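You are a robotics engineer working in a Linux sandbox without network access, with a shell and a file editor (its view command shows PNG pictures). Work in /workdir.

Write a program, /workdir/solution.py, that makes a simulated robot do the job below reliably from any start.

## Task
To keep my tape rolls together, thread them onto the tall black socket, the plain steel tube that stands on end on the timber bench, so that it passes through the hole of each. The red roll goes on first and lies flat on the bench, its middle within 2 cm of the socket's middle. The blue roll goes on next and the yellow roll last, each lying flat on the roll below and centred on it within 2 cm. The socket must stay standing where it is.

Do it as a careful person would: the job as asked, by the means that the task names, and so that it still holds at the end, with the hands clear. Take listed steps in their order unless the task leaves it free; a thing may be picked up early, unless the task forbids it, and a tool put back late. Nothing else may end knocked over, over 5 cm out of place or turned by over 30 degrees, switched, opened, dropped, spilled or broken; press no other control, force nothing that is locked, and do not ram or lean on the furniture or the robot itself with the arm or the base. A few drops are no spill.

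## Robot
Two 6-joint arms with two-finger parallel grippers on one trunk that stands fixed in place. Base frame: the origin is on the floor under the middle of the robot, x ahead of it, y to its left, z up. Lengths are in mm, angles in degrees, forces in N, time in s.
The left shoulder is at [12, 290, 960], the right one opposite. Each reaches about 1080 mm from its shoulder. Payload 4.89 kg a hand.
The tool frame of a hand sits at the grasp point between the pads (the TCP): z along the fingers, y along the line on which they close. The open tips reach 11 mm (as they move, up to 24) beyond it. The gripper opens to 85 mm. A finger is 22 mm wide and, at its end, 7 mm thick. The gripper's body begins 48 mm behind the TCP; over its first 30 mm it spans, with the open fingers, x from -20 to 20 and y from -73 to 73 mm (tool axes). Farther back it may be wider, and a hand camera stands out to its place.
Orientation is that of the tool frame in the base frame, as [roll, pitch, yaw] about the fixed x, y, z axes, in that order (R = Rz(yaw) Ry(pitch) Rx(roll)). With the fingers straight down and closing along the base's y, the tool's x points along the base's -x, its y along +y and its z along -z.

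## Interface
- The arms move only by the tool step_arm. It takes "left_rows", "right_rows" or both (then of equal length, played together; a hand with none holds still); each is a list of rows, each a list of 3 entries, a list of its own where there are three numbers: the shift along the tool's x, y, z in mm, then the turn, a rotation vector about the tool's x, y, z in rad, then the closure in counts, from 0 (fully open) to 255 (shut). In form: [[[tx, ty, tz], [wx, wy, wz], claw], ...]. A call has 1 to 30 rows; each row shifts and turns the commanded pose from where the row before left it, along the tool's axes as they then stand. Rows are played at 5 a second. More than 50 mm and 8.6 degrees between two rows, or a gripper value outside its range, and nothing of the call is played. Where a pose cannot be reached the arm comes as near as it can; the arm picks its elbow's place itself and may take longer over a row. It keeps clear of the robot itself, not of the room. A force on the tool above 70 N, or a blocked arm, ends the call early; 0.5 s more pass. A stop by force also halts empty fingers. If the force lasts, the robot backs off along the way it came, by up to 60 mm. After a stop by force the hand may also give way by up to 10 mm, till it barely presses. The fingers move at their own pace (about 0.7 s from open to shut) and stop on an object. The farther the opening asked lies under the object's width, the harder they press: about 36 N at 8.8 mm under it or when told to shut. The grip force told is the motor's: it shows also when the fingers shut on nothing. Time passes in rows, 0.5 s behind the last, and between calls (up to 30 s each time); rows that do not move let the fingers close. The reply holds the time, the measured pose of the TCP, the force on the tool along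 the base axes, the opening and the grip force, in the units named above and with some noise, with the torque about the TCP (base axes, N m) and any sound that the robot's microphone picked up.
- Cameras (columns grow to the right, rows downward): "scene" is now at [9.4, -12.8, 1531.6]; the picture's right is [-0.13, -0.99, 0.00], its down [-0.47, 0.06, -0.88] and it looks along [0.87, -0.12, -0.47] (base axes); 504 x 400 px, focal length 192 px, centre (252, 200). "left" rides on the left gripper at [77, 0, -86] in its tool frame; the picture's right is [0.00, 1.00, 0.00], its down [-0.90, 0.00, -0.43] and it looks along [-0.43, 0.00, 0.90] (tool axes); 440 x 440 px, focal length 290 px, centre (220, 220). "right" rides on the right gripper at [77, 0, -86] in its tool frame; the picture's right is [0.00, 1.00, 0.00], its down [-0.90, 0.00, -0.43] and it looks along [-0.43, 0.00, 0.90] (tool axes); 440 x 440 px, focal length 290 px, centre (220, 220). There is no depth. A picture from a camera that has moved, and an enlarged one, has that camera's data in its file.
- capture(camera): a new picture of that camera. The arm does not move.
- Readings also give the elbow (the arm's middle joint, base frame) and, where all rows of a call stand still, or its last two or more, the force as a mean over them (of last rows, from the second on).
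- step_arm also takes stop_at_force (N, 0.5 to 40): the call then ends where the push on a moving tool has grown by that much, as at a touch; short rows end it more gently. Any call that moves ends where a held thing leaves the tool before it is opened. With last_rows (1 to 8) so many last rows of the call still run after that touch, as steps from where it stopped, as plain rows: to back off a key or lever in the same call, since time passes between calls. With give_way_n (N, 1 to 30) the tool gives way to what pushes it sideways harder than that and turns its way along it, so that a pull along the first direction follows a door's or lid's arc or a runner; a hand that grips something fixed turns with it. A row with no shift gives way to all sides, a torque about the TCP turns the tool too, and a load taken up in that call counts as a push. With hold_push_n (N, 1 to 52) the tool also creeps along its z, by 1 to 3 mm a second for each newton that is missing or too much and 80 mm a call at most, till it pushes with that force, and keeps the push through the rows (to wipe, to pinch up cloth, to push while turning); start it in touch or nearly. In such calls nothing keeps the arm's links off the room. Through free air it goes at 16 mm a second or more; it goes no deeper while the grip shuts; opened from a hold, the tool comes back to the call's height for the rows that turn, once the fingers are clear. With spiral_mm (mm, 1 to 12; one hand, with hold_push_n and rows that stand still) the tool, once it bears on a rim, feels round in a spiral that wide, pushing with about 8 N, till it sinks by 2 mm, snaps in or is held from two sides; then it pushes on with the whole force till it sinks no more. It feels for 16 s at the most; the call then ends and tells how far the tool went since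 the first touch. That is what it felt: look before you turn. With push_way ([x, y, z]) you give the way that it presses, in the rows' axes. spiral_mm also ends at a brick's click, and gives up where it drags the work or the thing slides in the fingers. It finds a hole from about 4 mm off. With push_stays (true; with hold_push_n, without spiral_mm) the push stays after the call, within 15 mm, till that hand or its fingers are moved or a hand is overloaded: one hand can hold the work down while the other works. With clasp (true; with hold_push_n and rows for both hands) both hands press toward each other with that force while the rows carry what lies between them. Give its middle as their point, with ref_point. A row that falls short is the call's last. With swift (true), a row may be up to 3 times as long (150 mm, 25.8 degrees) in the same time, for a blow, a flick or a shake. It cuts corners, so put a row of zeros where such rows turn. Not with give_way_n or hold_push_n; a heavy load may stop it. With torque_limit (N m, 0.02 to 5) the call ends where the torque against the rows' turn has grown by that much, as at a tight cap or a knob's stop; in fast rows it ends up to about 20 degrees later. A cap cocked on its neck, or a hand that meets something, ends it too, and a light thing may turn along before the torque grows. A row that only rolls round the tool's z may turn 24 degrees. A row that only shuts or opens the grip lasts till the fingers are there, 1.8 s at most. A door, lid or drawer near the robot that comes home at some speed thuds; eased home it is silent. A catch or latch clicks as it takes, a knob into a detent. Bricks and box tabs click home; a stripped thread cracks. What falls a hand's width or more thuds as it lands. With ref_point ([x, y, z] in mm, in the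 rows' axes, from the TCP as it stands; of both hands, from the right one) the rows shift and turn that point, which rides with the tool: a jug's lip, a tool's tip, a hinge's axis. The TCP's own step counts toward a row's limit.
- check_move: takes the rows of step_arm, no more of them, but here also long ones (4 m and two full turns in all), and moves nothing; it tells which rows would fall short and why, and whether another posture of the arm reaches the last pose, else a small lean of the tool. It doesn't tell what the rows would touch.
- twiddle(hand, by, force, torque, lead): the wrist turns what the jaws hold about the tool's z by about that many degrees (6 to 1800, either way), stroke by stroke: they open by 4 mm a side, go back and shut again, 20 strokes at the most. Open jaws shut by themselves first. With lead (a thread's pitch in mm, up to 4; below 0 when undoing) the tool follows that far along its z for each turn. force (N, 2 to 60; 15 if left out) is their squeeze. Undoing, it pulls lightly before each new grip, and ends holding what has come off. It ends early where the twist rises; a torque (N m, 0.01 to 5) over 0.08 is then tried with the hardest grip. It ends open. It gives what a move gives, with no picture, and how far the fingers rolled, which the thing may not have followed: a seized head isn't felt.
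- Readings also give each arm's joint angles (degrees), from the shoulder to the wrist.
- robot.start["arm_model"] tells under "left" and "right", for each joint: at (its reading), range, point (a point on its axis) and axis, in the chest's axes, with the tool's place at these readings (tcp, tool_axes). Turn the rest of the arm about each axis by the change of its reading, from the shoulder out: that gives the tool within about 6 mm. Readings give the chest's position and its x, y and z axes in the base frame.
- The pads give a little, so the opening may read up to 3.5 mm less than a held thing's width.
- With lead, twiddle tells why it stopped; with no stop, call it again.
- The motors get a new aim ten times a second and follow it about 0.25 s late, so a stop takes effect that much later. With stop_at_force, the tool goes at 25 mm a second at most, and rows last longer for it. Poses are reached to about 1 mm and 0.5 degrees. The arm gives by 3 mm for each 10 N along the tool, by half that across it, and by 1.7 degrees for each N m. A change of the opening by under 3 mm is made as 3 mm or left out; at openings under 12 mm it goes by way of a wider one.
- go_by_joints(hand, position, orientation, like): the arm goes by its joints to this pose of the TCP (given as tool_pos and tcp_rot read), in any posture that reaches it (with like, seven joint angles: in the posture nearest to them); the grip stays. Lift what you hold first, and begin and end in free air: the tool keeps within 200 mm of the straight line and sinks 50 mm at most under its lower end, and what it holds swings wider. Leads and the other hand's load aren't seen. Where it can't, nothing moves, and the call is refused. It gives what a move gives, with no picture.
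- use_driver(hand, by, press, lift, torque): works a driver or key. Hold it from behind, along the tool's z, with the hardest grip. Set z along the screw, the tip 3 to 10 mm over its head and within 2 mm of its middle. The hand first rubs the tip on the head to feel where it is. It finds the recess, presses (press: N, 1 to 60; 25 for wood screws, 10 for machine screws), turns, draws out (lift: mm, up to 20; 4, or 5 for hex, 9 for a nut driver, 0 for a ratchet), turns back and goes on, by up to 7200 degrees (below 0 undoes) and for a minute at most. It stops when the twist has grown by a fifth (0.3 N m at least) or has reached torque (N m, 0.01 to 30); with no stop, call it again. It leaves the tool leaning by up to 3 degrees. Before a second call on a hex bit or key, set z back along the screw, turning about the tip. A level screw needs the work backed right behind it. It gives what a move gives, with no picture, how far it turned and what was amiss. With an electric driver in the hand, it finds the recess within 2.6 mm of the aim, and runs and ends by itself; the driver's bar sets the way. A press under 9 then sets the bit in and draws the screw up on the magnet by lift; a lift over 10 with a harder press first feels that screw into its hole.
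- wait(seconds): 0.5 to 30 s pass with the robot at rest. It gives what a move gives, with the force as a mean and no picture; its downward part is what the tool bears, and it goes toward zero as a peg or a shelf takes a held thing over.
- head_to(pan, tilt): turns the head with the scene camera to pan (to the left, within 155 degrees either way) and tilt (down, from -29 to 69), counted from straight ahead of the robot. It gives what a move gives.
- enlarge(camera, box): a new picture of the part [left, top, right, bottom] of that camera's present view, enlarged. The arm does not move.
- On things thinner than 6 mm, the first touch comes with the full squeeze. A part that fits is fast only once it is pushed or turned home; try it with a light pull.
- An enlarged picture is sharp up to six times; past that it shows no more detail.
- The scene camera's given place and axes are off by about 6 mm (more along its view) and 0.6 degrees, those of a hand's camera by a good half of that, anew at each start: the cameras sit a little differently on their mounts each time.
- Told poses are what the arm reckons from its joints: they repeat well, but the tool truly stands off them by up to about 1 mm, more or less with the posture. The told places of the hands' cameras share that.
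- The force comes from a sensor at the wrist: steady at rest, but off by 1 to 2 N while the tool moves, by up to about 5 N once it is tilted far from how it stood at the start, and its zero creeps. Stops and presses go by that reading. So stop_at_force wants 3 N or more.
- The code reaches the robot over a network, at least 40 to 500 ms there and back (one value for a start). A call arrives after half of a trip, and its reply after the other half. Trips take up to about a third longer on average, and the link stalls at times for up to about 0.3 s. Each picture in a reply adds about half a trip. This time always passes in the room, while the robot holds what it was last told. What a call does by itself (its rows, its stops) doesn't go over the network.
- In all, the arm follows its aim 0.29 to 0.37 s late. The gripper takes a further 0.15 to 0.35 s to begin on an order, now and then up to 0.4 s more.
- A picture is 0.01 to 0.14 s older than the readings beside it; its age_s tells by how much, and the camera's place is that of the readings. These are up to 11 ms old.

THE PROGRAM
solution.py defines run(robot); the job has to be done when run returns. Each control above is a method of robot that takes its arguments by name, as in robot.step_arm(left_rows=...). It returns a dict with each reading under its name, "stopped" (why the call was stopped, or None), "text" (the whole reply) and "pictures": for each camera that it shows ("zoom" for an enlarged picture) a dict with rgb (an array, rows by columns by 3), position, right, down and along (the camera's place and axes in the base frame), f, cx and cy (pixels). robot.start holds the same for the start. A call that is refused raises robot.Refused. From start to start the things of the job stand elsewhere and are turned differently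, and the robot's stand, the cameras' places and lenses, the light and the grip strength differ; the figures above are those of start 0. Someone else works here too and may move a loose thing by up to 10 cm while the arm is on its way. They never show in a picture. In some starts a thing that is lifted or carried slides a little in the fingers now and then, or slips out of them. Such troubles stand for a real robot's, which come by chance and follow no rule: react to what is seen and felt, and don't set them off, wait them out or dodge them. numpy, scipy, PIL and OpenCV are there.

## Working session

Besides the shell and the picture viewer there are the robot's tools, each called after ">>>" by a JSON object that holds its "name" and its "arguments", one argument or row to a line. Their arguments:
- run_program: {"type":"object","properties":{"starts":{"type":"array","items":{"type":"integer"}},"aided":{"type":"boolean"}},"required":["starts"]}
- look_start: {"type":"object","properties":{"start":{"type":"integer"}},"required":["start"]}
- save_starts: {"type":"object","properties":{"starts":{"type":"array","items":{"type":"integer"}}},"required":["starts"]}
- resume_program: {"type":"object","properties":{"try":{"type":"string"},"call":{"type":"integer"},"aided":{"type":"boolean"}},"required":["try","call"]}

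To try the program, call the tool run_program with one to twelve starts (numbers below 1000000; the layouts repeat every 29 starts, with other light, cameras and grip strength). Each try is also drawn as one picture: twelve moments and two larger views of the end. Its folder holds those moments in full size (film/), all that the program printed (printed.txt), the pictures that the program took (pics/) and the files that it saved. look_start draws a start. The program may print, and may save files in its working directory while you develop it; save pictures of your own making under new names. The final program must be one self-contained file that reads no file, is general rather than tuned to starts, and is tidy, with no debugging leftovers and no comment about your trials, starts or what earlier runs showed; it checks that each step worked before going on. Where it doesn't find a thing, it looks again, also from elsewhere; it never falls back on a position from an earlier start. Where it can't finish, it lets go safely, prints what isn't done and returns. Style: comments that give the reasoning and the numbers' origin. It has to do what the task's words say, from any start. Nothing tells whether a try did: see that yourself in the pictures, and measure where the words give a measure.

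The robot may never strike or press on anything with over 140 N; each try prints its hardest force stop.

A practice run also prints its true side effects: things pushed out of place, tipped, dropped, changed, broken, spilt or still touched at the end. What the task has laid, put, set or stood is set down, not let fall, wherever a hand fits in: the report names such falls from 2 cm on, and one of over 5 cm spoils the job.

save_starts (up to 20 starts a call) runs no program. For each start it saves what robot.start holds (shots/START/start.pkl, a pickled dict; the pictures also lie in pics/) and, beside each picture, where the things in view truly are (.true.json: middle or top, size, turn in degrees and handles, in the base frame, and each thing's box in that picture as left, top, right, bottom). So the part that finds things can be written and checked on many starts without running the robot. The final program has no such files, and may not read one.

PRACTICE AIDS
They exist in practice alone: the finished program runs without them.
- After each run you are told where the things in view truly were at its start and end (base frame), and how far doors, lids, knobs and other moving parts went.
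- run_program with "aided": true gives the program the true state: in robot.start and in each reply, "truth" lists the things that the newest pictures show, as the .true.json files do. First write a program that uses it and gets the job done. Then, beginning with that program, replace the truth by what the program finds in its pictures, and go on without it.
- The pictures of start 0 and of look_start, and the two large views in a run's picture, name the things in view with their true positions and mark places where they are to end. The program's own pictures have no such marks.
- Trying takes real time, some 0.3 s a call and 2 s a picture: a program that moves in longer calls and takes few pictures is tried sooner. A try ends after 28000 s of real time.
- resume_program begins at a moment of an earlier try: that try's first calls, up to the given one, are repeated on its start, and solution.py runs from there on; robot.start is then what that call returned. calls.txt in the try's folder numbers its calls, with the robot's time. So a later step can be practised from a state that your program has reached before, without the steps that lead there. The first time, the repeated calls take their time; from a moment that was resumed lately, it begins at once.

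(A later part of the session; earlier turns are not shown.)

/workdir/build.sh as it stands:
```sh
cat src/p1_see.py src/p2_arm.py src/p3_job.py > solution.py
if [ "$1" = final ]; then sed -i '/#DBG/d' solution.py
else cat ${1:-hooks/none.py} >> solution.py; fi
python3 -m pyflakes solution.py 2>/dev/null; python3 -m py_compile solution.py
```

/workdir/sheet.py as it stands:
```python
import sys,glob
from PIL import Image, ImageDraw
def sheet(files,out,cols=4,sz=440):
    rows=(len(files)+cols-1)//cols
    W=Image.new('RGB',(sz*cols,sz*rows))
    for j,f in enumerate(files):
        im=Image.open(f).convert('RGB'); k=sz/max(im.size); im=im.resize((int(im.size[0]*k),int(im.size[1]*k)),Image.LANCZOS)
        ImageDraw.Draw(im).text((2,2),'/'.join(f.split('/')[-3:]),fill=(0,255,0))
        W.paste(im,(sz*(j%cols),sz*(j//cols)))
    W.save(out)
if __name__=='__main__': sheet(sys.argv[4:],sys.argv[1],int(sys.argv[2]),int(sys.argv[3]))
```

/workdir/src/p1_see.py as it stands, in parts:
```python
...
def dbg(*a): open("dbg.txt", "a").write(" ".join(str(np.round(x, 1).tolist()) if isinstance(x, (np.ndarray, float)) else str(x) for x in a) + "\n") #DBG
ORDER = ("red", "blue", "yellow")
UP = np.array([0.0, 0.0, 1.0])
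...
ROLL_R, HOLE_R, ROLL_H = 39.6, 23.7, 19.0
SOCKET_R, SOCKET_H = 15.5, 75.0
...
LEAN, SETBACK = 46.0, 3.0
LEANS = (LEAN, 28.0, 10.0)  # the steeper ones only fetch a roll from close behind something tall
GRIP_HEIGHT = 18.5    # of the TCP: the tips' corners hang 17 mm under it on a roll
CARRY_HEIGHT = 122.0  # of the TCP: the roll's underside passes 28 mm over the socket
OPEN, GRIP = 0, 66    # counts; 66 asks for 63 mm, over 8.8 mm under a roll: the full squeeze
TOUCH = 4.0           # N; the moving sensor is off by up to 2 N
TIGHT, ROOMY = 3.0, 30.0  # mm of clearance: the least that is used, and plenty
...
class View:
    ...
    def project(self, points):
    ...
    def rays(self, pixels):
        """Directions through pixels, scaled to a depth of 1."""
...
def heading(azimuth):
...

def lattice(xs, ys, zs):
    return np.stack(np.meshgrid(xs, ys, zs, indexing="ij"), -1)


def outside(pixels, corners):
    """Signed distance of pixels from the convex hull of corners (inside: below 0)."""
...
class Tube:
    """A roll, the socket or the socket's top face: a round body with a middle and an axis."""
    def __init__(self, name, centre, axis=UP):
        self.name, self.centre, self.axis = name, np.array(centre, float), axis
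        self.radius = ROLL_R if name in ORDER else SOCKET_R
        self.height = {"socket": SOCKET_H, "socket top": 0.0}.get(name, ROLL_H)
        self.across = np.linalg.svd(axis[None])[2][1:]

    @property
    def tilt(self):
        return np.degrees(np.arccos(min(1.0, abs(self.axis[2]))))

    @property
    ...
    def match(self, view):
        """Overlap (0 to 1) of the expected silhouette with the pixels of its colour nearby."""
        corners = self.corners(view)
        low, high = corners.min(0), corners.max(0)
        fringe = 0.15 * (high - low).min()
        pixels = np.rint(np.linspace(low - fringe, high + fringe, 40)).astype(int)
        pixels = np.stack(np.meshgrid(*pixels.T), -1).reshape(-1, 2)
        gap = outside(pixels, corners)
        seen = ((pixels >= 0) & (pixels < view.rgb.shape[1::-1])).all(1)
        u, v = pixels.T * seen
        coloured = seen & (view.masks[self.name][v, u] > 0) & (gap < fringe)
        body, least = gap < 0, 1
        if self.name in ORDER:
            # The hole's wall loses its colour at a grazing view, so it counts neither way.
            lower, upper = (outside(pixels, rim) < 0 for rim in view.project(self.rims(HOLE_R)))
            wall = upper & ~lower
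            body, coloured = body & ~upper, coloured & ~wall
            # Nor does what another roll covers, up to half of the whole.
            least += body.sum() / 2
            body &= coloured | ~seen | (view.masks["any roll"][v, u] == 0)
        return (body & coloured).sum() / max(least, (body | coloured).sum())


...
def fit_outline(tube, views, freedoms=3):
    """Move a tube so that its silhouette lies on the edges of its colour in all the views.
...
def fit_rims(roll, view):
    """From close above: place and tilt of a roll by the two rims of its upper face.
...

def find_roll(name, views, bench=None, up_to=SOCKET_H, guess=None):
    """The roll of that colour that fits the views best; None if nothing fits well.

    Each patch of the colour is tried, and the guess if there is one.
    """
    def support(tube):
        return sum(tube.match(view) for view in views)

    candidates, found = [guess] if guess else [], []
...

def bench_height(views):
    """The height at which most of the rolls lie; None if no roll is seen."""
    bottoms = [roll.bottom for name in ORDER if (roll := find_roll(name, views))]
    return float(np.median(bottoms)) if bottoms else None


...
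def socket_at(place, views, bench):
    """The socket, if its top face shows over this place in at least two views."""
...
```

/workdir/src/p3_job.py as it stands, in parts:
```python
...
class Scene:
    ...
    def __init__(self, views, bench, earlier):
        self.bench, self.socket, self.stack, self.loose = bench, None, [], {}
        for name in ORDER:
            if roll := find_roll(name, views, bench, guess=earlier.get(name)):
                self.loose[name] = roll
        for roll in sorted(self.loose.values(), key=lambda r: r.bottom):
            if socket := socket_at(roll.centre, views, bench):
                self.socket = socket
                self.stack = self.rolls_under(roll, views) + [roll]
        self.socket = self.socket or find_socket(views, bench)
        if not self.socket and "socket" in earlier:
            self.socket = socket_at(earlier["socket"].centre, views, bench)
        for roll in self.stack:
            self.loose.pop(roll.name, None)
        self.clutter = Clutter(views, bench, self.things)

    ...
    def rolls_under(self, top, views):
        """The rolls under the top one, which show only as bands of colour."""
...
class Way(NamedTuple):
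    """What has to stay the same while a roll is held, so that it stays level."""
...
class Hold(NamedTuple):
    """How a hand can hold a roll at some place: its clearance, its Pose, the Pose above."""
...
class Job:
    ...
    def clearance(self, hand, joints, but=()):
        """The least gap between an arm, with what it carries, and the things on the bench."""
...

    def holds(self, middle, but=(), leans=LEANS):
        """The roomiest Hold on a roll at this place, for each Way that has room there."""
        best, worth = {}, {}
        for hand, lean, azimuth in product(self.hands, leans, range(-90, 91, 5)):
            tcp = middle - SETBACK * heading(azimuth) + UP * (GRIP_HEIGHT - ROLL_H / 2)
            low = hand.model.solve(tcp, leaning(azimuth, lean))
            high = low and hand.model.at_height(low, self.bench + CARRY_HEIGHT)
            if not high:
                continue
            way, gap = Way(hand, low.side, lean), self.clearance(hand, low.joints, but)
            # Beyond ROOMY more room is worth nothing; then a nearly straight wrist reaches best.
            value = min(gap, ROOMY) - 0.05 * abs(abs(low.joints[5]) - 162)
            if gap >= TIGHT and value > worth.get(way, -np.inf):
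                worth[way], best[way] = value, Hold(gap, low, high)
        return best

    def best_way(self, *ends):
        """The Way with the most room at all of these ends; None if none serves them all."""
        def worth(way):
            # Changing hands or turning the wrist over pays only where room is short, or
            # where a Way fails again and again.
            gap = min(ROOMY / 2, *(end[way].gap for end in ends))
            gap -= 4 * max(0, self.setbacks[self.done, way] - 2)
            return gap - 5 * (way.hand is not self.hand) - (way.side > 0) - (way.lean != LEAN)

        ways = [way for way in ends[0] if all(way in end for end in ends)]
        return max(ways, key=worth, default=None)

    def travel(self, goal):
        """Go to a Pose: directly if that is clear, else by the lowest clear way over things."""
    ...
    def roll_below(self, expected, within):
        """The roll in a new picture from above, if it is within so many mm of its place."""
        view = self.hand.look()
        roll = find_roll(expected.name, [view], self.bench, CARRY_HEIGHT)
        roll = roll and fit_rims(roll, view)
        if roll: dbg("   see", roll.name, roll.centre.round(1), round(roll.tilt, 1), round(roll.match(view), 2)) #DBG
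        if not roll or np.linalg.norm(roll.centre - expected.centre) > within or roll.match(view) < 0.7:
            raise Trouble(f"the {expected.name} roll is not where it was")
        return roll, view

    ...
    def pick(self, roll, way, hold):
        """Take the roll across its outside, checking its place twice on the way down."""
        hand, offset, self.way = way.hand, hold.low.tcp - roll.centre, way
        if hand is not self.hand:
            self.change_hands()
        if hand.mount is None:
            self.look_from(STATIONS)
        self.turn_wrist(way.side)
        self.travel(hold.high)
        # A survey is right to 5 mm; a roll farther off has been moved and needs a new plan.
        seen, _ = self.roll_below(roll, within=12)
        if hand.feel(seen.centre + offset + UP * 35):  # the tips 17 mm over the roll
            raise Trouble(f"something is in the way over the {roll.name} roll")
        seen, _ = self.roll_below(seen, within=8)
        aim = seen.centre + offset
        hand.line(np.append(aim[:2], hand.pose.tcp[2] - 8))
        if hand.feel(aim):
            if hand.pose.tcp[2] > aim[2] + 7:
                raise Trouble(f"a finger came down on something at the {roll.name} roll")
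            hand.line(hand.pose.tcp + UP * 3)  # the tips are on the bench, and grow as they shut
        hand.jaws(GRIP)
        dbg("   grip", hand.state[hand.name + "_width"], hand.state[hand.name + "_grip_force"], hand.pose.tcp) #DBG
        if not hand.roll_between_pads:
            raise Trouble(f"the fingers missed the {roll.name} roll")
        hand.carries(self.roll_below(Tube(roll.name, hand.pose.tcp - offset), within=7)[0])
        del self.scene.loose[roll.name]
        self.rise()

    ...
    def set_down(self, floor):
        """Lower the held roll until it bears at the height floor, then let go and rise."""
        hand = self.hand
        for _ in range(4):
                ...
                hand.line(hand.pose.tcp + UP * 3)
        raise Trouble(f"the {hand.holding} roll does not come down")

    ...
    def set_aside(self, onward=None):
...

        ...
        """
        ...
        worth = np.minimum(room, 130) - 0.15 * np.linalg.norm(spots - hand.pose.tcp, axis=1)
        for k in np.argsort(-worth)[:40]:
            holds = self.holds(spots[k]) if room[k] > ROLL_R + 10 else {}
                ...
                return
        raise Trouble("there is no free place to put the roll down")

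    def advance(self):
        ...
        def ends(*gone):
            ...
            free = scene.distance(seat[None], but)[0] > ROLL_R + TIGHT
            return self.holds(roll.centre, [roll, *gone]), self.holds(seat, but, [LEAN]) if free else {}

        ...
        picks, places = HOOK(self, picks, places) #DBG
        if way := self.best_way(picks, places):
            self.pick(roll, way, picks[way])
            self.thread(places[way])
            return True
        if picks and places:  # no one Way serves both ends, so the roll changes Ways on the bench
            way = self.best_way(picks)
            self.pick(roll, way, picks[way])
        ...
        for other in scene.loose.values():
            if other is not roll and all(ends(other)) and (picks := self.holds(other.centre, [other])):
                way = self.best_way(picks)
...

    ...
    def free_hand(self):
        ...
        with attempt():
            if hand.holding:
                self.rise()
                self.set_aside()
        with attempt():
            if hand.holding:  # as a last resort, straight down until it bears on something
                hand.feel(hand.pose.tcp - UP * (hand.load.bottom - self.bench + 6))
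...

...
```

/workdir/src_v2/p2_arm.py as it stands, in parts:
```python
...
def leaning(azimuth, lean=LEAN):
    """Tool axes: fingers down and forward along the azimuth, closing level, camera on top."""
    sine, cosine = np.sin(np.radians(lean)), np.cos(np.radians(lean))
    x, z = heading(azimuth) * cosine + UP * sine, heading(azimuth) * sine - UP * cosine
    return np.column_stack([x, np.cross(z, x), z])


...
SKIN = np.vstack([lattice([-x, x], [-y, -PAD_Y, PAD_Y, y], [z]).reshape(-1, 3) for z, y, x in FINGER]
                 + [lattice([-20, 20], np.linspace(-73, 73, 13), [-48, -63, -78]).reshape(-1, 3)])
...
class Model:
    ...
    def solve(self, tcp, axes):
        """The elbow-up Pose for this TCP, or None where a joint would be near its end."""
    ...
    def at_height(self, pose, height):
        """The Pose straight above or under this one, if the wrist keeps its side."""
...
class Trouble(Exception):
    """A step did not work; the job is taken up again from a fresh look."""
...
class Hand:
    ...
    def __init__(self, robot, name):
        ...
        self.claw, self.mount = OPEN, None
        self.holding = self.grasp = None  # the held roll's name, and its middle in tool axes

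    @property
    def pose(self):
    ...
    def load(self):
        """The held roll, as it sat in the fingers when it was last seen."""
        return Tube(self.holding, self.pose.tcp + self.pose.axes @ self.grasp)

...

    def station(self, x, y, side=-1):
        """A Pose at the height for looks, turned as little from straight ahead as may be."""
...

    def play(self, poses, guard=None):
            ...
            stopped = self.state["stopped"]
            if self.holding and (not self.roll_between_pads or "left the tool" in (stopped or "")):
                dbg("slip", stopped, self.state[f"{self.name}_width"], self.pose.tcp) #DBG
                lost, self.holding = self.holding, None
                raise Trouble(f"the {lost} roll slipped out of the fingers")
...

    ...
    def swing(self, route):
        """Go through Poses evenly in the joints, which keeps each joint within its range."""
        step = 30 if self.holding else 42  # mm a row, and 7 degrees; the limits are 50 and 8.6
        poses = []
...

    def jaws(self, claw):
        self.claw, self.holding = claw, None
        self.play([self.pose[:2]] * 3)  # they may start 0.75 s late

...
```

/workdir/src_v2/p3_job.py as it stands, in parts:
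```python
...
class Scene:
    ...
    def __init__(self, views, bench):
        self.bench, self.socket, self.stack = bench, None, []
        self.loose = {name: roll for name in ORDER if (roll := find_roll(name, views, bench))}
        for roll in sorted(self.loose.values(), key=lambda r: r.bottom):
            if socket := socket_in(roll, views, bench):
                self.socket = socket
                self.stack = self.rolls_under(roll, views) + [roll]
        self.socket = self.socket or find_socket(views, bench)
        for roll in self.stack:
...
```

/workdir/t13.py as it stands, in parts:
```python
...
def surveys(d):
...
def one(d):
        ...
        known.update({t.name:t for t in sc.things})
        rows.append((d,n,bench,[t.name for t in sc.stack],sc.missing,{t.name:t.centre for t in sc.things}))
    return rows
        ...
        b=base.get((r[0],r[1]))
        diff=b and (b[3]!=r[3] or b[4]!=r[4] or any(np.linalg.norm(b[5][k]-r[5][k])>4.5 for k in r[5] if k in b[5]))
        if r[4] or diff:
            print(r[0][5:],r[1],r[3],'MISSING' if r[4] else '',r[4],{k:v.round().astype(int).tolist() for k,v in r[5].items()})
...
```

View /workdir/v/b.png

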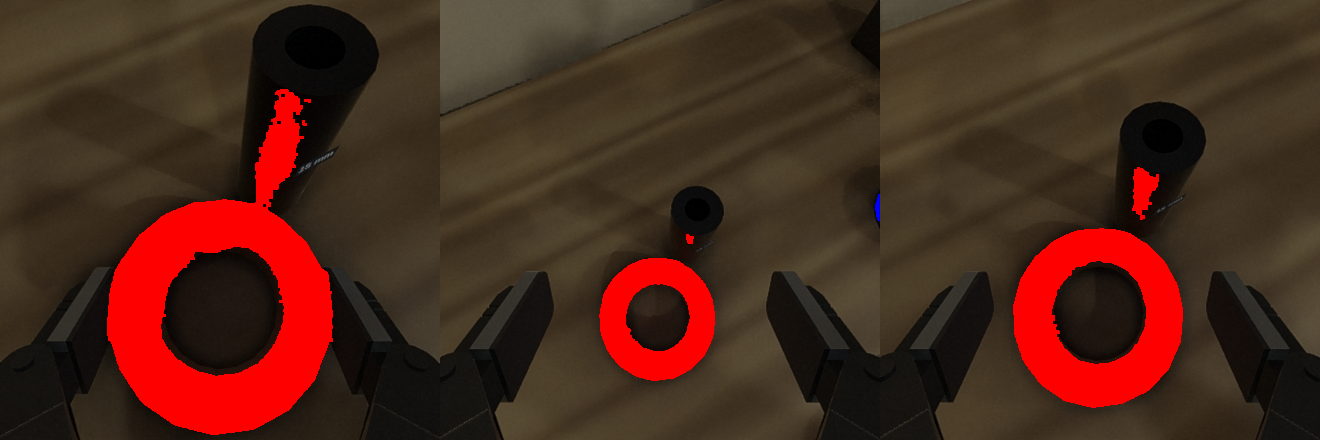

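```bash
cd /workdir && cp -r src src_v3 && python3 - <<'E'
def edit(path,pairs):
    s=open(path).read()
    for a,b in pairs:
        if isinstance(a,tuple): a=s[s.index(a[0]):s.index(a[1])]
        assert s.count(a)==1,a
        s=s.replace(a,b)
    open(path,'w').write(s)
edit('src/p1_see.py',[
('''TOUCH = 4.0 ''','''STEEP = 30.0          # degrees; a roll that a fall has tipped farther is laid flat first
TOUCH = 4.0 '''),
('''def lattice(xs''','''def tipped(tilt, azimuth):
    return UP * np.cos(np.radians(tilt)) + heading(azimuth) * np.sin(np.radians(tilt))


def tilt_of(axis):
    return np.degrees(np.arccos(min(1.0, abs(axis[2]))))


def lattice(xs'''),
('''        self.across = np.linalg.svd(axis[None])[2][1:]

    @property
    def tilt(self):
        return np.degrees(np.arccos(min(1.0, abs(self.axis[2]))))
''','''        self.across, self.tilt = np.linalg.svd(axis[None])[2][1:], tilt_of(axis)
'''),
('''            lower, upper = (outside(pixels, rim) < 0 for rim in view.project(self.rims(HOLE_R)))
            wall = upper & ~lower
            body, coloured = body & ~upper, coloured & ~wall
''','''            rims = self.rims(HOLE_R)[::1 if (view.place - self.centre) @ self.axis > 0 else -1]
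            far, near = (outside(pixels, rim) < 0 for rim in view.project(rims))
            body, coloured = body & ~near, coloured & (far | ~near)
'''),
(("def find_roll(","def bench_height("),'''def find_roll(name, views, bench=None, up_to=SOCKET_H, guess=None, axes=(UP,)):
    """The roll of that colour that fits the views best; None if nothing fits well.

    Each patch of the colour is tried with these axes, and so is the guess if there is one.
    """
    def support(tube):
        return sum(tube.match(view) for view in views)

    def plausible(tube):
        # A whole roll scores 0.85 or more, one that the socket partly hides 0.7.
        scores = sorted(tube.match(view) for view in views)[-2:]
        height = 0 if bench is None else tube.bottom - bench
        return scores[-1] > 0.6 and scores[0] > 0.45 and -20 < height < up_to

    seeds = [guess] if guess else []
    for view in views:
        count, labels, stats, _ = cv2.connectedComponentsWithStats(view.masks[name])
        for k in range(1, count):
            if stats[k, cv2.CC_STAT_AREA] < 250:  # a fifth of a roll at 500 mm
                continue
            # A ring's longest extent is its diameter: that gives the range to within a
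            # sixth, and the other views settle it.
            patch = np.argwhere(labels == k)[:, ::-1].astype(np.float32)
            pixel, radius = cv2.minEnclosingCircle(patch)
            ray = view.rays(np.array(pixel)) * ROLL_R * view.f / radius
            likely = sorted(axes, key=lambda axis: -Tube(name, view.place + ray, axis).match(view))
            seeds.append(max((Tube(name, view.place + ray * scale, axis) for axis in likely[:3]
                              for scale in np.linspace(0.85, 1.15, 11)), key=support))
    fits = [fit_outline(seed, [view for view in views if seed.match(view) > 0.35],
                        freedoms=3 if seed.tilt < STEEP else 5) for seed in seeds]
    # The edges of a half covered roll can lead the fit astray, so the guess itself competes.
    return max(filter(plausible, fits + ([guess] if guess else [])), key=support, default=None)


def find_tipped(name, views, bench, flat):
    """A roll that leans steeply or stands on its rim, if that explains the views clearly
    better than the flat one found; else the flat one, which may be None."""
    def score(tube):
        return max(tube.match(view) for view in views) if tube else 0

    if score(flat) > 0.88:
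        return flat
    axes = [tipped(tilt, azimuth) for tilt in (40, 60, 80) for azimuth in range(0, 360, 20)]
    roll = find_roll(name, views, bench, axes=axes)
    return roll if score(roll) > max(0.8, score(flat) + 0.07) else flat


'''),
])
edit('src/p2_arm.py',[
('''    sine, cosine = np.sin(np.radians(lean)), np.cos(np.radians(lean))
    x, z = heading(azimuth) * cosine + UP * sine, heading(azimuth) * sine - UP * cosine
''','''    x, z = tipped(90 - lean, azimuth), tipped(180 - lean, azimuth)
'''),
('''        self.holding = self.grasp = None  # the held roll's name, and its middle in tool axes
''','''        self.held = None  # the roll between the fingers, in tool axes
'''),
(('''        return Tube(self.holding, self.pose.tcp''',"    def station("),'''        tcp, axes, _ = self.pose
        return Tube(self.held.name, tcp + axes @ self.held.centre, axes @ self.held.axis)

    def carries(self, roll):
        tcp, axes, _ = self.pose
        self.held = Tube(roll.name, (roll.centre - tcp) @ axes, roll.axis @ axes)

    def shape(self, joints):
        rims = self.held.rims(ROLL_R)[:, ::4] if self.held else []
        return self.model.shape(joints, np.vstack([SKIN, *rims]))

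'''),
('''            if self.holding and (not''','''            if self.held and (not'''),
('''lost, self.holding = self.holding, None''','''lost, self.held = self.held.name, None'''),
('''30 if self.holding else''','''30 if self.held else'''),
('''self.claw, self.holding = claw, None''','''self.claw, self.held = claw, None'''),
])
edit('src/p3_job.py',[
(("        self.bench, self.socket, self.stack, self.loose","        self.socket = self.socket or find_socket"),'''        self.bench, self.socket, self.stack = bench, None, []
        rolls = {name: find_roll(name, views, bench, guess=earlier.get(name)) for name in ORDER}
        for roll in sorted(filter(None, rolls.values()), key=lambda roll: roll.bottom):
            if socket := socket_at(roll.centre, views, bench):
                self.socket = socket
                self.stack = self.rolls_under(roll, views) + [roll]
'''),
('''        for roll in self.stack:
            self.loose.pop(roll.name, None)
''','''        stacked = [roll.name for roll in self.stack]
        self.loose = {name: roll for name in ORDER if name not in stacked
                      and (roll := find_tipped(name, views, bench, rolls[name]))}
'''),
(("    def holds(self","    def best_way"),'''    def holds(self, middle, but=(), leans=LEANS, axis=UP):
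        """The roomiest Hold on a roll at this place, for each Way that has room there."""
        best, worth = {}, {}
        for hand, lean, azimuth in product(self.hands, leans, range(-90, 91, 5)):
            axes = leaning(azimuth, lean)
            if abs(axes[:, 1] @ axis) > 0.18:  # 10 degrees off square a roll is 81 mm wide
                continue
            tcp = middle - SETBACK * heading(azimuth) + UP * (GRIP_HEIGHT - ROLL_H / 2)
            low = hand.model.solve(tcp, axes)
            high = low and hand.model.at_height(low, self.bench + CARRY_HEIGHT)
            if not high:
                continue
            way, gap = Way(hand, low.side, lean), self.clearance(hand, low.joints, but)
            # Beyond ROOMY more room is worth nothing; then a nearly straight wrist reaches best.
            value = min(gap, ROOMY) - 0.05 * abs(abs(low.joints[5]) - 162)
            if gap >= TIGHT and value > worth.get(way, -np.inf):
                worth[way], best[way] = value, Hold(gap, low, high)
        return best

    def picks(self, roll, gone=()):
        """The Holds on a loose roll, with the things in gone left out of account."""
        if roll.tilt < STEEP:
            return self.holds(roll.centre, [roll, *gone])
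        # A steep roll is taken deeper, right at its middle. Going from one end of the
        # leans to the other then tips it by 36 degrees, even from standing on its rim.
        return self.holds(roll.centre - UP * ROLL_H / 2, [roll, *gone], LEANS[::2], roll.axis)

'''),
('''        roll = find_roll(expected.name, [view], self.bench, CARRY_HEIGHT)
        roll = roll and fit_rims(roll, view)
''','''        roll = find_roll(expected.name, [view], self.bench, CARRY_HEIGHT, guess=expected)
        if roll and roll.tilt < STEEP:
            roll = fit_rims(roll, view)
'''),
('''        hand.carries(self.roll_below(Tube(roll.name, hand.pose.tcp - offset), within=7)[0])
''','''        seen, _ = self.roll_below(Tube(roll.name, hand.pose.tcp - offset, seen.axis), within=7)
        hand.carries(seen)
'''),
('''{hand.holding} roll does not''','''{hand.held.name} roll does not'''),
(("        for k in np.argsort(-worth)[:40]:","        raise Trouble(\"there is no free place"),'''        # Let go at under 76 degrees, where its middle is past its edge, a roll settles flat.
        limit = min(hand.load.tilt + 3, 65)
        for k in np.argsort(-worth)[:40]:
            holds = self.holds(spots[k]) if room[k] > ROLL_R + 10 else {}
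            tilts = {way: tilt_of(hold.low.axes @ hand.held.axis) for way, hold in holds.items()
                     if way.hand is hand and way.side == hand.pose.side}
            way = min(tilts, key=tilts.get, default=None)
            if way and tilts[way] < limit and (onward is None or self.best_way(holds, onward)):
                dbg("   aside", spots[k], float(room[k]), float(holds[way].gap), way.lean, float(tilts[way])) #DBG
                self.travel(holds[way].high)
                roll = self.set_down(self.bench)
                scene.loose[roll.name] = roll
                return
'''),
('''            return self.holds(roll.centre, [roll, *gone]), self.holds(seat''','''            return self.picks(roll, gone), self.holds(seat'''),
('''        if way := self.best_way(picks, places):
''','''        if roll.tilt < STEEP and (way := self.best_way(picks, places)):
'''),
('''        if picks and places:  # no one Way serves both ends, so the roll changes Ways on the bench
''','''        if picks and places:  # the roll is steep, or no one Way serves both ends
'''),
('''(picks := self.holds(other.centre, [other]))''','''(picks := self.picks(other))'''),
('''            if hand.holding:
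''','''            if hand.held:
'''),
('''            if hand.holding:  #''','''            if hand.held:  #'''),
])
E
sh build.sh; grep -n "holding\|grasp" solution.py; sed -i 's/{t.name:t.centre for t in sc.things}/{t.name:np.append(t.centre,t.tilt) for t in sc.things}/; s/b\[5\]\[k\]-r\[5\]\[k\])>4.5/b[5][k][:3]-r[5][k][:3])>4.5/; s/if r\[4\] or diff:/if r[4] or diff or any(v[3]>1 for v in r[5].values()):/' t13.py; time python3 t13.py new2 'runs/015*' 'runs/016*' 2>&1 | grep -v "^      was"
```

```text
015_start0 059_r []  [] {'red': [696, -37, 1092, 21], 'blue': [792, -167, 1079, 0], 'yellow': [649, 0, 1081, 0], 'socket': [746, -18, 1107, 0]}
015_start0 086_l []  [] {'red': [694, -37, 1091, 21], 'blue': [791, -167, 1078, 0], 'yellow': [649, -1, 1076, 0], 'socket': [744, -20, 1107, 0]}
015_start0 180_r ['red']  [] {'blue': [697, -66, 1093, 0], 'yellow': [650, 0, 1081, 0], 'red': [749, -18, 1079, 0], 'socket': [747, -19, 1107, 0]}
015_start3 034_r []  [] {'red': [690, -120, 1092, 20], 'blue': [807, -278, 1082, 0], 'yellow': [651, -74, 1080, 0], 'socket': [908, -96, 1108, 0]}
015_start8 034_r []  [] {'red': [678, -35, 1093, 20], 'blue': [798, -98, 1080, 0], 'yellow': [636, 3, 1080, 0], 'socket': [817, 37, 1109, 0]}
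015_start9 100_r ['red']  [] {'blue': [811, -5, 1095, 0], 'yellow': [662, 39, 1081, 0], 'red': [877, 1, 1081, 0], 'socket': [875, 0, 1108, 0]}
015_start9 125_l ['red']  [] {'blue': [815, -7, 1096, 0], 'yellow': [663, 37, 1081, 0], 'red': [878, -1, 1081, 0], 'socket': [879, -2, 1108, 0]}
015_start9 147_l ['red']  [] {'blue': [815, -8, 1095, 20], 'yellow': [663, 37, 1081, 0], 'red': [878, -1, 1081, 0], 'socket': [879, -2, 1108, 0]}
015_start9 170_r ['red']  [] {'blue': [814, -5, 1094, 20], 'yellow': [662, 39, 1080, 0], 'red': [877, 1, 1080, 0], 'socket': [875, 0, 1108, 0]}
016_start2 092_r ['red']  [] {'blue': [703, -107, 1109, 90], 'yellow': [643, -63, 1080, 0], 'red': [797, -57, 1079, 0], 'socket': [795, -58, 1108, 0]}
016_start2 116_l ['red']  [] {'blue': [704, -109, 1109, 89], 'yellow': [644, -64, 1080, 0], 'red': [798, -59, 1079, 0], 'socket': [796, -60, 1108, 0]}
016_start2 140_l ['red']  [] {'blue': [704, -109, 1109, 89], 'yellow': [644, -64, 1080, 0], 'red': [798, -59, 1079, 0], 'socket': [796, -60, 1108, 0]}
016_start2 163_r ['red']  [] {'blue': [703, -107, 1109, 90], 'yellow': [643, -63, 1080, 0], 'red': [797, -57, 1080, 0], 'socket': [795, -58, 1108, 0]}
016_start2 184_r ['red']  [] {'blue': [704, -107, 1108, 90], 'yellow': [643, -63, 1080, 0], 'red': [797, -57, 1079, 0], 'socket': [795, -58, 1108, 0]}
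016_start2 206_l ['red']  [] {'blue': [704, -109, 1109, 89], 'yellow': [645, -64, 1080, 0], 'red': [798, -59, 1079, 0], 'socket': [796, -60, 1108, 0]}
016_start20 139_r [] MISSING ['red', 'blue'] {'yellow': [814, 23, 1107, 39], 'socket': [869, 7, 1109, 0]}
016_start20 162_l [] MISSING ['red', 'blue'] {'yellow': [812, 25, 1102, 48], 'socket': [863, 8, 1109, 0]}
016_start20 183_l ['red', 'blue']  [] {'yellow': [812, 25, 1102, 48], 'red': [864, 7, 1081, 0], 'blue': [871, 9, 1096, 0], 'socket': [864, 7, 1109, 0]}
016_start7 250_l ['red', 'blue']  [] {'yellow': [757, -39, 1099, 36], 'red': [826, -30, 1080, 0], 'blue': [830, -30, 1099, 0], 'socket': [826, -30, 1108, 0]}
87 surveys
real	1m13.721s
user	2m13.326s
sys	0m1.105s
```

```bash
cd /workdir && cat > t14.py <<'E'
from t13 import *
import pickle
for r in pickle.load(open('v/new2.pkl','rb')):
    if r[0].endswith('016_start20'): print(r[1],r[3],{k:v.round().astype(int).tolist() for k,v in r[5].items()})
for n,views in surveys('runs/016_start20'):
    if n[:3] in('139','162'):
        for c in ((870,10,1099),(866,8,1098)):
            t=Tube('blue',c); print(n,[round(float(t.match(v)),2) for v in views])
E
python3 t14.py
```

```text
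005_r [] {'red': [684, 193, 1080, 0], 'blue': [757, -168, 1082, 0], 'yellow': [630, 24, 1081, 0], 'socket': [872, 5, 1109, 0]}
030_r [] {'red': [825, 78, 1082, 0], 'blue': [757, -168, 1082, 0], 'yellow': [630, 25, 1081, 0], 'socket': [872, 5, 1109, 0]}
061_r ['red'] {'blue': [757, -168, 1082, 0], 'yellow': [630, 24, 1081, 0], 'red': [869, 5, 1082, 0], 'socket': [868, 6, 1109, 0]}
086_r ['red'] {'blue': [809, -69, 1081, 0], 'yellow': [630, 25, 1081, 0], 'red': [869, 5, 1082, 0], 'socket': [869, 7, 1109, 0]}
115_r ['red', 'blue'] {'yellow': [630, 24, 1081, 0], 'red': [869, 7, 1081, 0], 'blue': [870, 7, 1103, 0], 'socket': [869, 7, 1109, 0]}
139_r [] {'yellow': [814, 23, 1107, 39], 'socket': [869, 7, 1109, 0]}
162_l [] {'yellow': [812, 25, 1102, 48], 'socket': [863, 8, 1109, 0]}
183_l ['red', 'blue'] {'yellow': [812, 25, 1102, 48], 'red': [864, 7, 1081, 0], 'blue': [871, 9, 1096, 0], 'socket': [864, 7, 1109, 0]}
220_l ['red', 'blue'] {'yellow': [811, 172, 1079, 0], 'red': [864, 8, 1081, 0], 'blue': [870, 9, 1096, 0], 'socket': [864, 8, 1109, 0]}
247_l ['red', 'blue', 'yellow'] {'red': [862, 8, 1081, 0], 'blue': [862, 8, 1100, 0], 'yellow': [868, 8, 1116, 0], 'socket': [862, 8, 1109, 0]}
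139_r [0.39, 0.47, 0.52, 0.22]
139_r [0.38, 0.48, 0.48, 0.24]
162_l [0.27, 0.56, 0.6, 0.42]
162_l [0.28, 0.56, 0.58, 0.46]
```

```bash
cd /workdir && cat > ed.py <<'E'
def edit(path,pairs):
    s=open(path).read()
    for a,b in pairs:
        if isinstance(a,tuple): a=s[s.index(a[0]):s.index(a[1])]
        assert s.count(a)==1,a
        s=s.replace(a,b)
    open(path,'w').write(s)
E
python3 - <<'E'
from ed import edit
edit('src/p1_see.py',[
(("    def plausible(tube):","    seeds = [guess] if"),'''    def plausible(tube, best):
        scores = sorted(tube.match(view) for view in views)[-2:]
        height = 0 if bench is None else tube.bottom - bench
        return scores[-1] > best and scores[0] > 0.42 and -20 < height < up_to

'''),
(("    # The edges of a half covered roll","def find_tipped"),'''    # A whole roll scores 0.85 or more, one that the socket partly hides 0.7. Under another
    # roll as well it scores 0.5, and only a guess can place it.
    found = [roll for roll in fits if plausible(roll, best=0.6)]
    if guess and plausible(guess, best=0.45):
        found.append(guess)
    return max(found, key=support, default=None)


'''),
])
E
sh build.sh; time python3 t13.py new2 'runs/009*' 'runs/01[013456]*' 2>&1 | grep -v "^015_start[09]\|^016_start2 \|was \[\] \['socket"
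cat > hooks/rim.py <<'E'
# staged: the first roll is let go so that it is tipped by the socket's top; used with resume as well
def HOOK(job, picks, places): return picks, places
E
grep -n "15[3-6]\.[0-9] s" runs/016_start2/calls.txt; grep -n " 20[0-3]\.[0-9] s" runs/016_start20/calls.txt
```

```text
015_start3 034_r []  [] {'red': [690, -120, 1092, 20], 'blue': [807, -278, 1082, 0], 'yellow': [651, -74, 1080, 0], 'socket': [908, -96, 1108, 0]}
015_start8 034_r []  [] {'red': [678, -35, 1093, 20], 'blue': [798, -98, 1080, 0], 'yellow': [636, 3, 1080, 0], 'socket': [817, 37, 1109, 0]}
016_start20 139_r ['red', 'blue']  [] {'yellow': [814, 23, 1107, 39], 'red': [868, 8, 1081, 0], 'blue': [870, 7, 1103, 0], 'socket': [868, 8, 1109, 0]}
016_start20 162_l ['red', 'blue']  [] {'yellow': [812, 25, 1102, 48], 'red': [863, 8, 1081, 0], 'blue': [870, 7, 1103, 0], 'socket': [863, 8, 1109, 0]}
016_start20 183_l ['red', 'blue']  [] {'yellow': [812, 25, 1102, 48], 'red': [864, 7, 1081, 0], 'blue': [871, 9, 1096, 0], 'socket': [864, 7, 1109, 0]}
016_start7 250_l ['red', 'blue']  [] {'yellow': [757, -39, 1099, 36], 'red': [826, -30, 1080, 0], 'blue': [830, -30, 1099, 0], 'socket': [826, -30, 1108, 0]}
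285 surveys
68:68 153.5 s step_arm
69:69 155.7 s step_arm
109:109 200.2 s step_arm
110:110 202.3 s step_arm
real	3m23.068s
user	6m34.797s
sys	0m3.213s
```

```bash
cd /workdir && sh build.sh
```

```text
(no output)
```

>>> {"name": "resume_program", "arguments": {
  "try": "016_start2",
  "call": 69
}}

```text
start 2: the program ran to its end; ended at 337 s after 88 calls; force stops 0; side effects: none; picture: runs/017_start2/film.png
truly, at the start (base frame, mm): tape roll middle [716.0, 151.0, 1080.0], turned -140.0 degrees; timber bench middle part top [810.0, 490.0, 1070.0], turned -90.0 degrees; tape roll middle [763.0, -186.0, 1079.0], turned 156.0 degrees; tape roll middle [644.0, -63.0, 1080.0], turned 97.0 degrees; impact socket middle [799.0, -58.0, 1107.0], turned -90.0 degrees; funnel middle [670.0, 550.0, 1140.0], turned -90.0 degrees; screwdriver middle [630.0, 740.0, 1084.0], turned -90.0 degrees; flashlight middle [682.0, 670.0, 1088.0], turned -90.0 degrees; wax tin middle [680.0, 420.0, 1135.0], turned -90.0 degrees; shop rag middle [644.0, -250.0, 1071.0], its own corners [[591.0, -151.0, 1071.0], [599.0, -350.0, 1071.0], [604.0, -352.0, 1073.0], [592.0, -154.0, 1074.0]], 52% lying open; tackle box lid latch middle [783.0, 550.0, 1295.0], turned to 0.0 degrees (shut 0.0, open 70.0)
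truly, at the end (base frame, mm): tape roll middle [797.0, -58.0, 1080.0], turned 176.0 degrees; timber bench middle part top [810.0, 490.0, 1070.0], turned -90.0 degrees; tape roll middle [796.0, -58.0, 1099.0], turned 35.0 degrees; tape roll middle [797.0, -58.0, 1118.0], turned 93.0 degrees; impact socket middle [799.0, -58.0, 1107.0], turned -90.0 degrees; shop rag middle [644.0, -250.0, 1071.0], its own corners [[591.0, -151.0, 1071.0], [599.0, -350.0, 1071.0], [604.0, -352.0, 1073.0], [592.0, -154.0, 1074.0]], 52% lying open; hardware pack middle [720.0, -450.0, 1125.0], turned -76.0 degrees; screwdriver middle [630.0, 740.0, 1084.0], turned -90.0 degrees; flashlight middle [682.0, 670.0, 1088.0], turned -90.0 degrees; funnel middle [670.0, 550.0, 1140.0], turned -90.0 degrees; tackle box lid latch middle [783.0, 550.0, 1295.0], turned to 0.0 degrees (shut 0.0, open 70.0); bit holder middle [630.0, 950.0, 1082.0], turned -90.0 degrees
truly, parts that move: tackle box lid latch turns from 0 (shut) to 70 (open) degrees: 0 at the start, 0 to 0 on the way, 0 at the end; tackle box top drawer slides from 0 (shut) to 134 (open) mm: 0 at the start, 0 to 0 on the way, 0 at the end; tackle box second drawer slides from 0 (shut) to 134 (open) mm: 0 at the start, 0 to 0 on the way, 0 at the end; tackle box bottom drawer slides from 0 (shut) to 134 (open) mm: 0 at the start, 0 to 0 on the way, 0 at the end; black tool case lid turns from 0 (shut) to 105 (open) degrees: -0 at the start, -0 to -0 on the way, -0 at the end
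Done: the red, blue and yellow rolls lie on the socket in that order.
```

```bash
cd /workdir; cat > log.sh <<'E'
grep -v "travel\|   top\|mount" $1/dbg.txt | sed 's/the commanded pose is now the measured one//; s/: the held thing left the tool;//; s/\.[0-9]\([],]\)/\1/g' | cut -c1-${2:-170} | uniq
E
sh log.sh runs/017_start2 | head -12; P=($(ls runs/017_start2/pics/*t.png | grep -v /000_)); python3 sheet.py v/a.png 3 400 ${P[@]:4:4} ${P[@]:9:2}
```

```text
   scene 1070.5 [('blue', [702, -106, 1108]), ('yellow', [642, -62, 1080]), ('red', [796, -57, 1079]), ('socket', [793, -58, 1108])] 1
   plan blue [{'r+1/10': 9}, {'r-1/46': 53, 'r+1/46': 43, 'l-1/46': 53}]
   see blue [703, -111, 1104] 87.7 0.9
   see blue [703, -112, 1104] 88.0 0.9
   grip 79.9 38.8 [702, -115, 1104]
   see blue [704, -109, 1108] 87.2 0.9
   aside [750, -220, 1080] 129.7 62.0 46.0 57.0
   down True [748, -220, 1099] -1.6
   scene 1070.5 [('blue', [737, -226, 1081]), ('yellow', [642, -62, 1080]), ('red', [796, -57, 1079]), ('socket', [793, -58, 1108])] 1
   plan blue [{'r-1/46': 61, 'r+1/46': 57, 'r-1/28': 60, 'r+1/28': 54, 'r-1/10': 20, 'r+1/10': 9, 'l+1/46': 52, 'l-1/46': 52}, {'r-1/46': 53, 'r+1/46': 43, 'l-1/46': 53}]
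   see blue [738, -226, 1079] 1.1 1.0
   see blue [738, -226, 1079] 0.4 1.0
```

View /workdir/v/a.png

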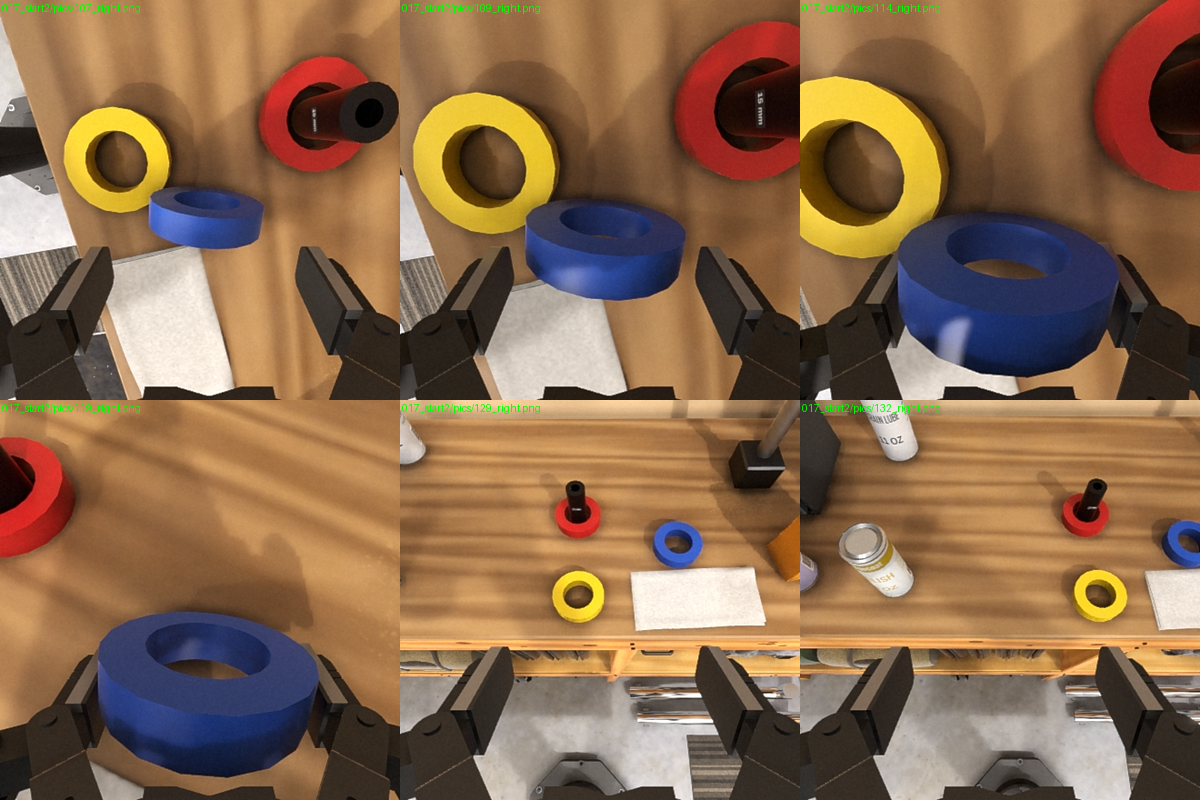

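```bash
cd /workdir && cat > hooks/drop.py <<'E'
# each roll is let go once, in mid-carry, 36 to 70 mm short of the socket
def HOOK(job, picks, places): return picks, places
N = set()
_thread = Job.thread
def thread(self, hold):
    hand, n = self.hand, len(self.scene.stack)
    if n not in N:
        N.add(n)
        rng = np.random.default_rng(int(hand.pose.tcp[1] ** 2))
        short = rng.uniform(36, 70)
        back = (hand.pose.tcp - hold.high.tcp) * [1, 1, 0]
        at = hold.high.tcp + short * back / np.linalg.norm(back)
        az = np.degrees(np.arctan2(*hold.high.axes[1::-1, 2]))
        ps = [p for d in (0, 5, -5, 10, -10, 20, -20) if (p := hand.model.solve(at, leaning(az + d))) and p.side == hand.pose.side]
        if ps:
            dbg("STAGE", float(short))
            self.travel(ps[0])
            hand.jaws(OPEN)
            raise Trouble(f"staged drop {short:.0f} mm short")
    _thread(self, hold)
Job.thread = thread
E
sh build.sh hooks/drop.py
```

```text
(no output)
```

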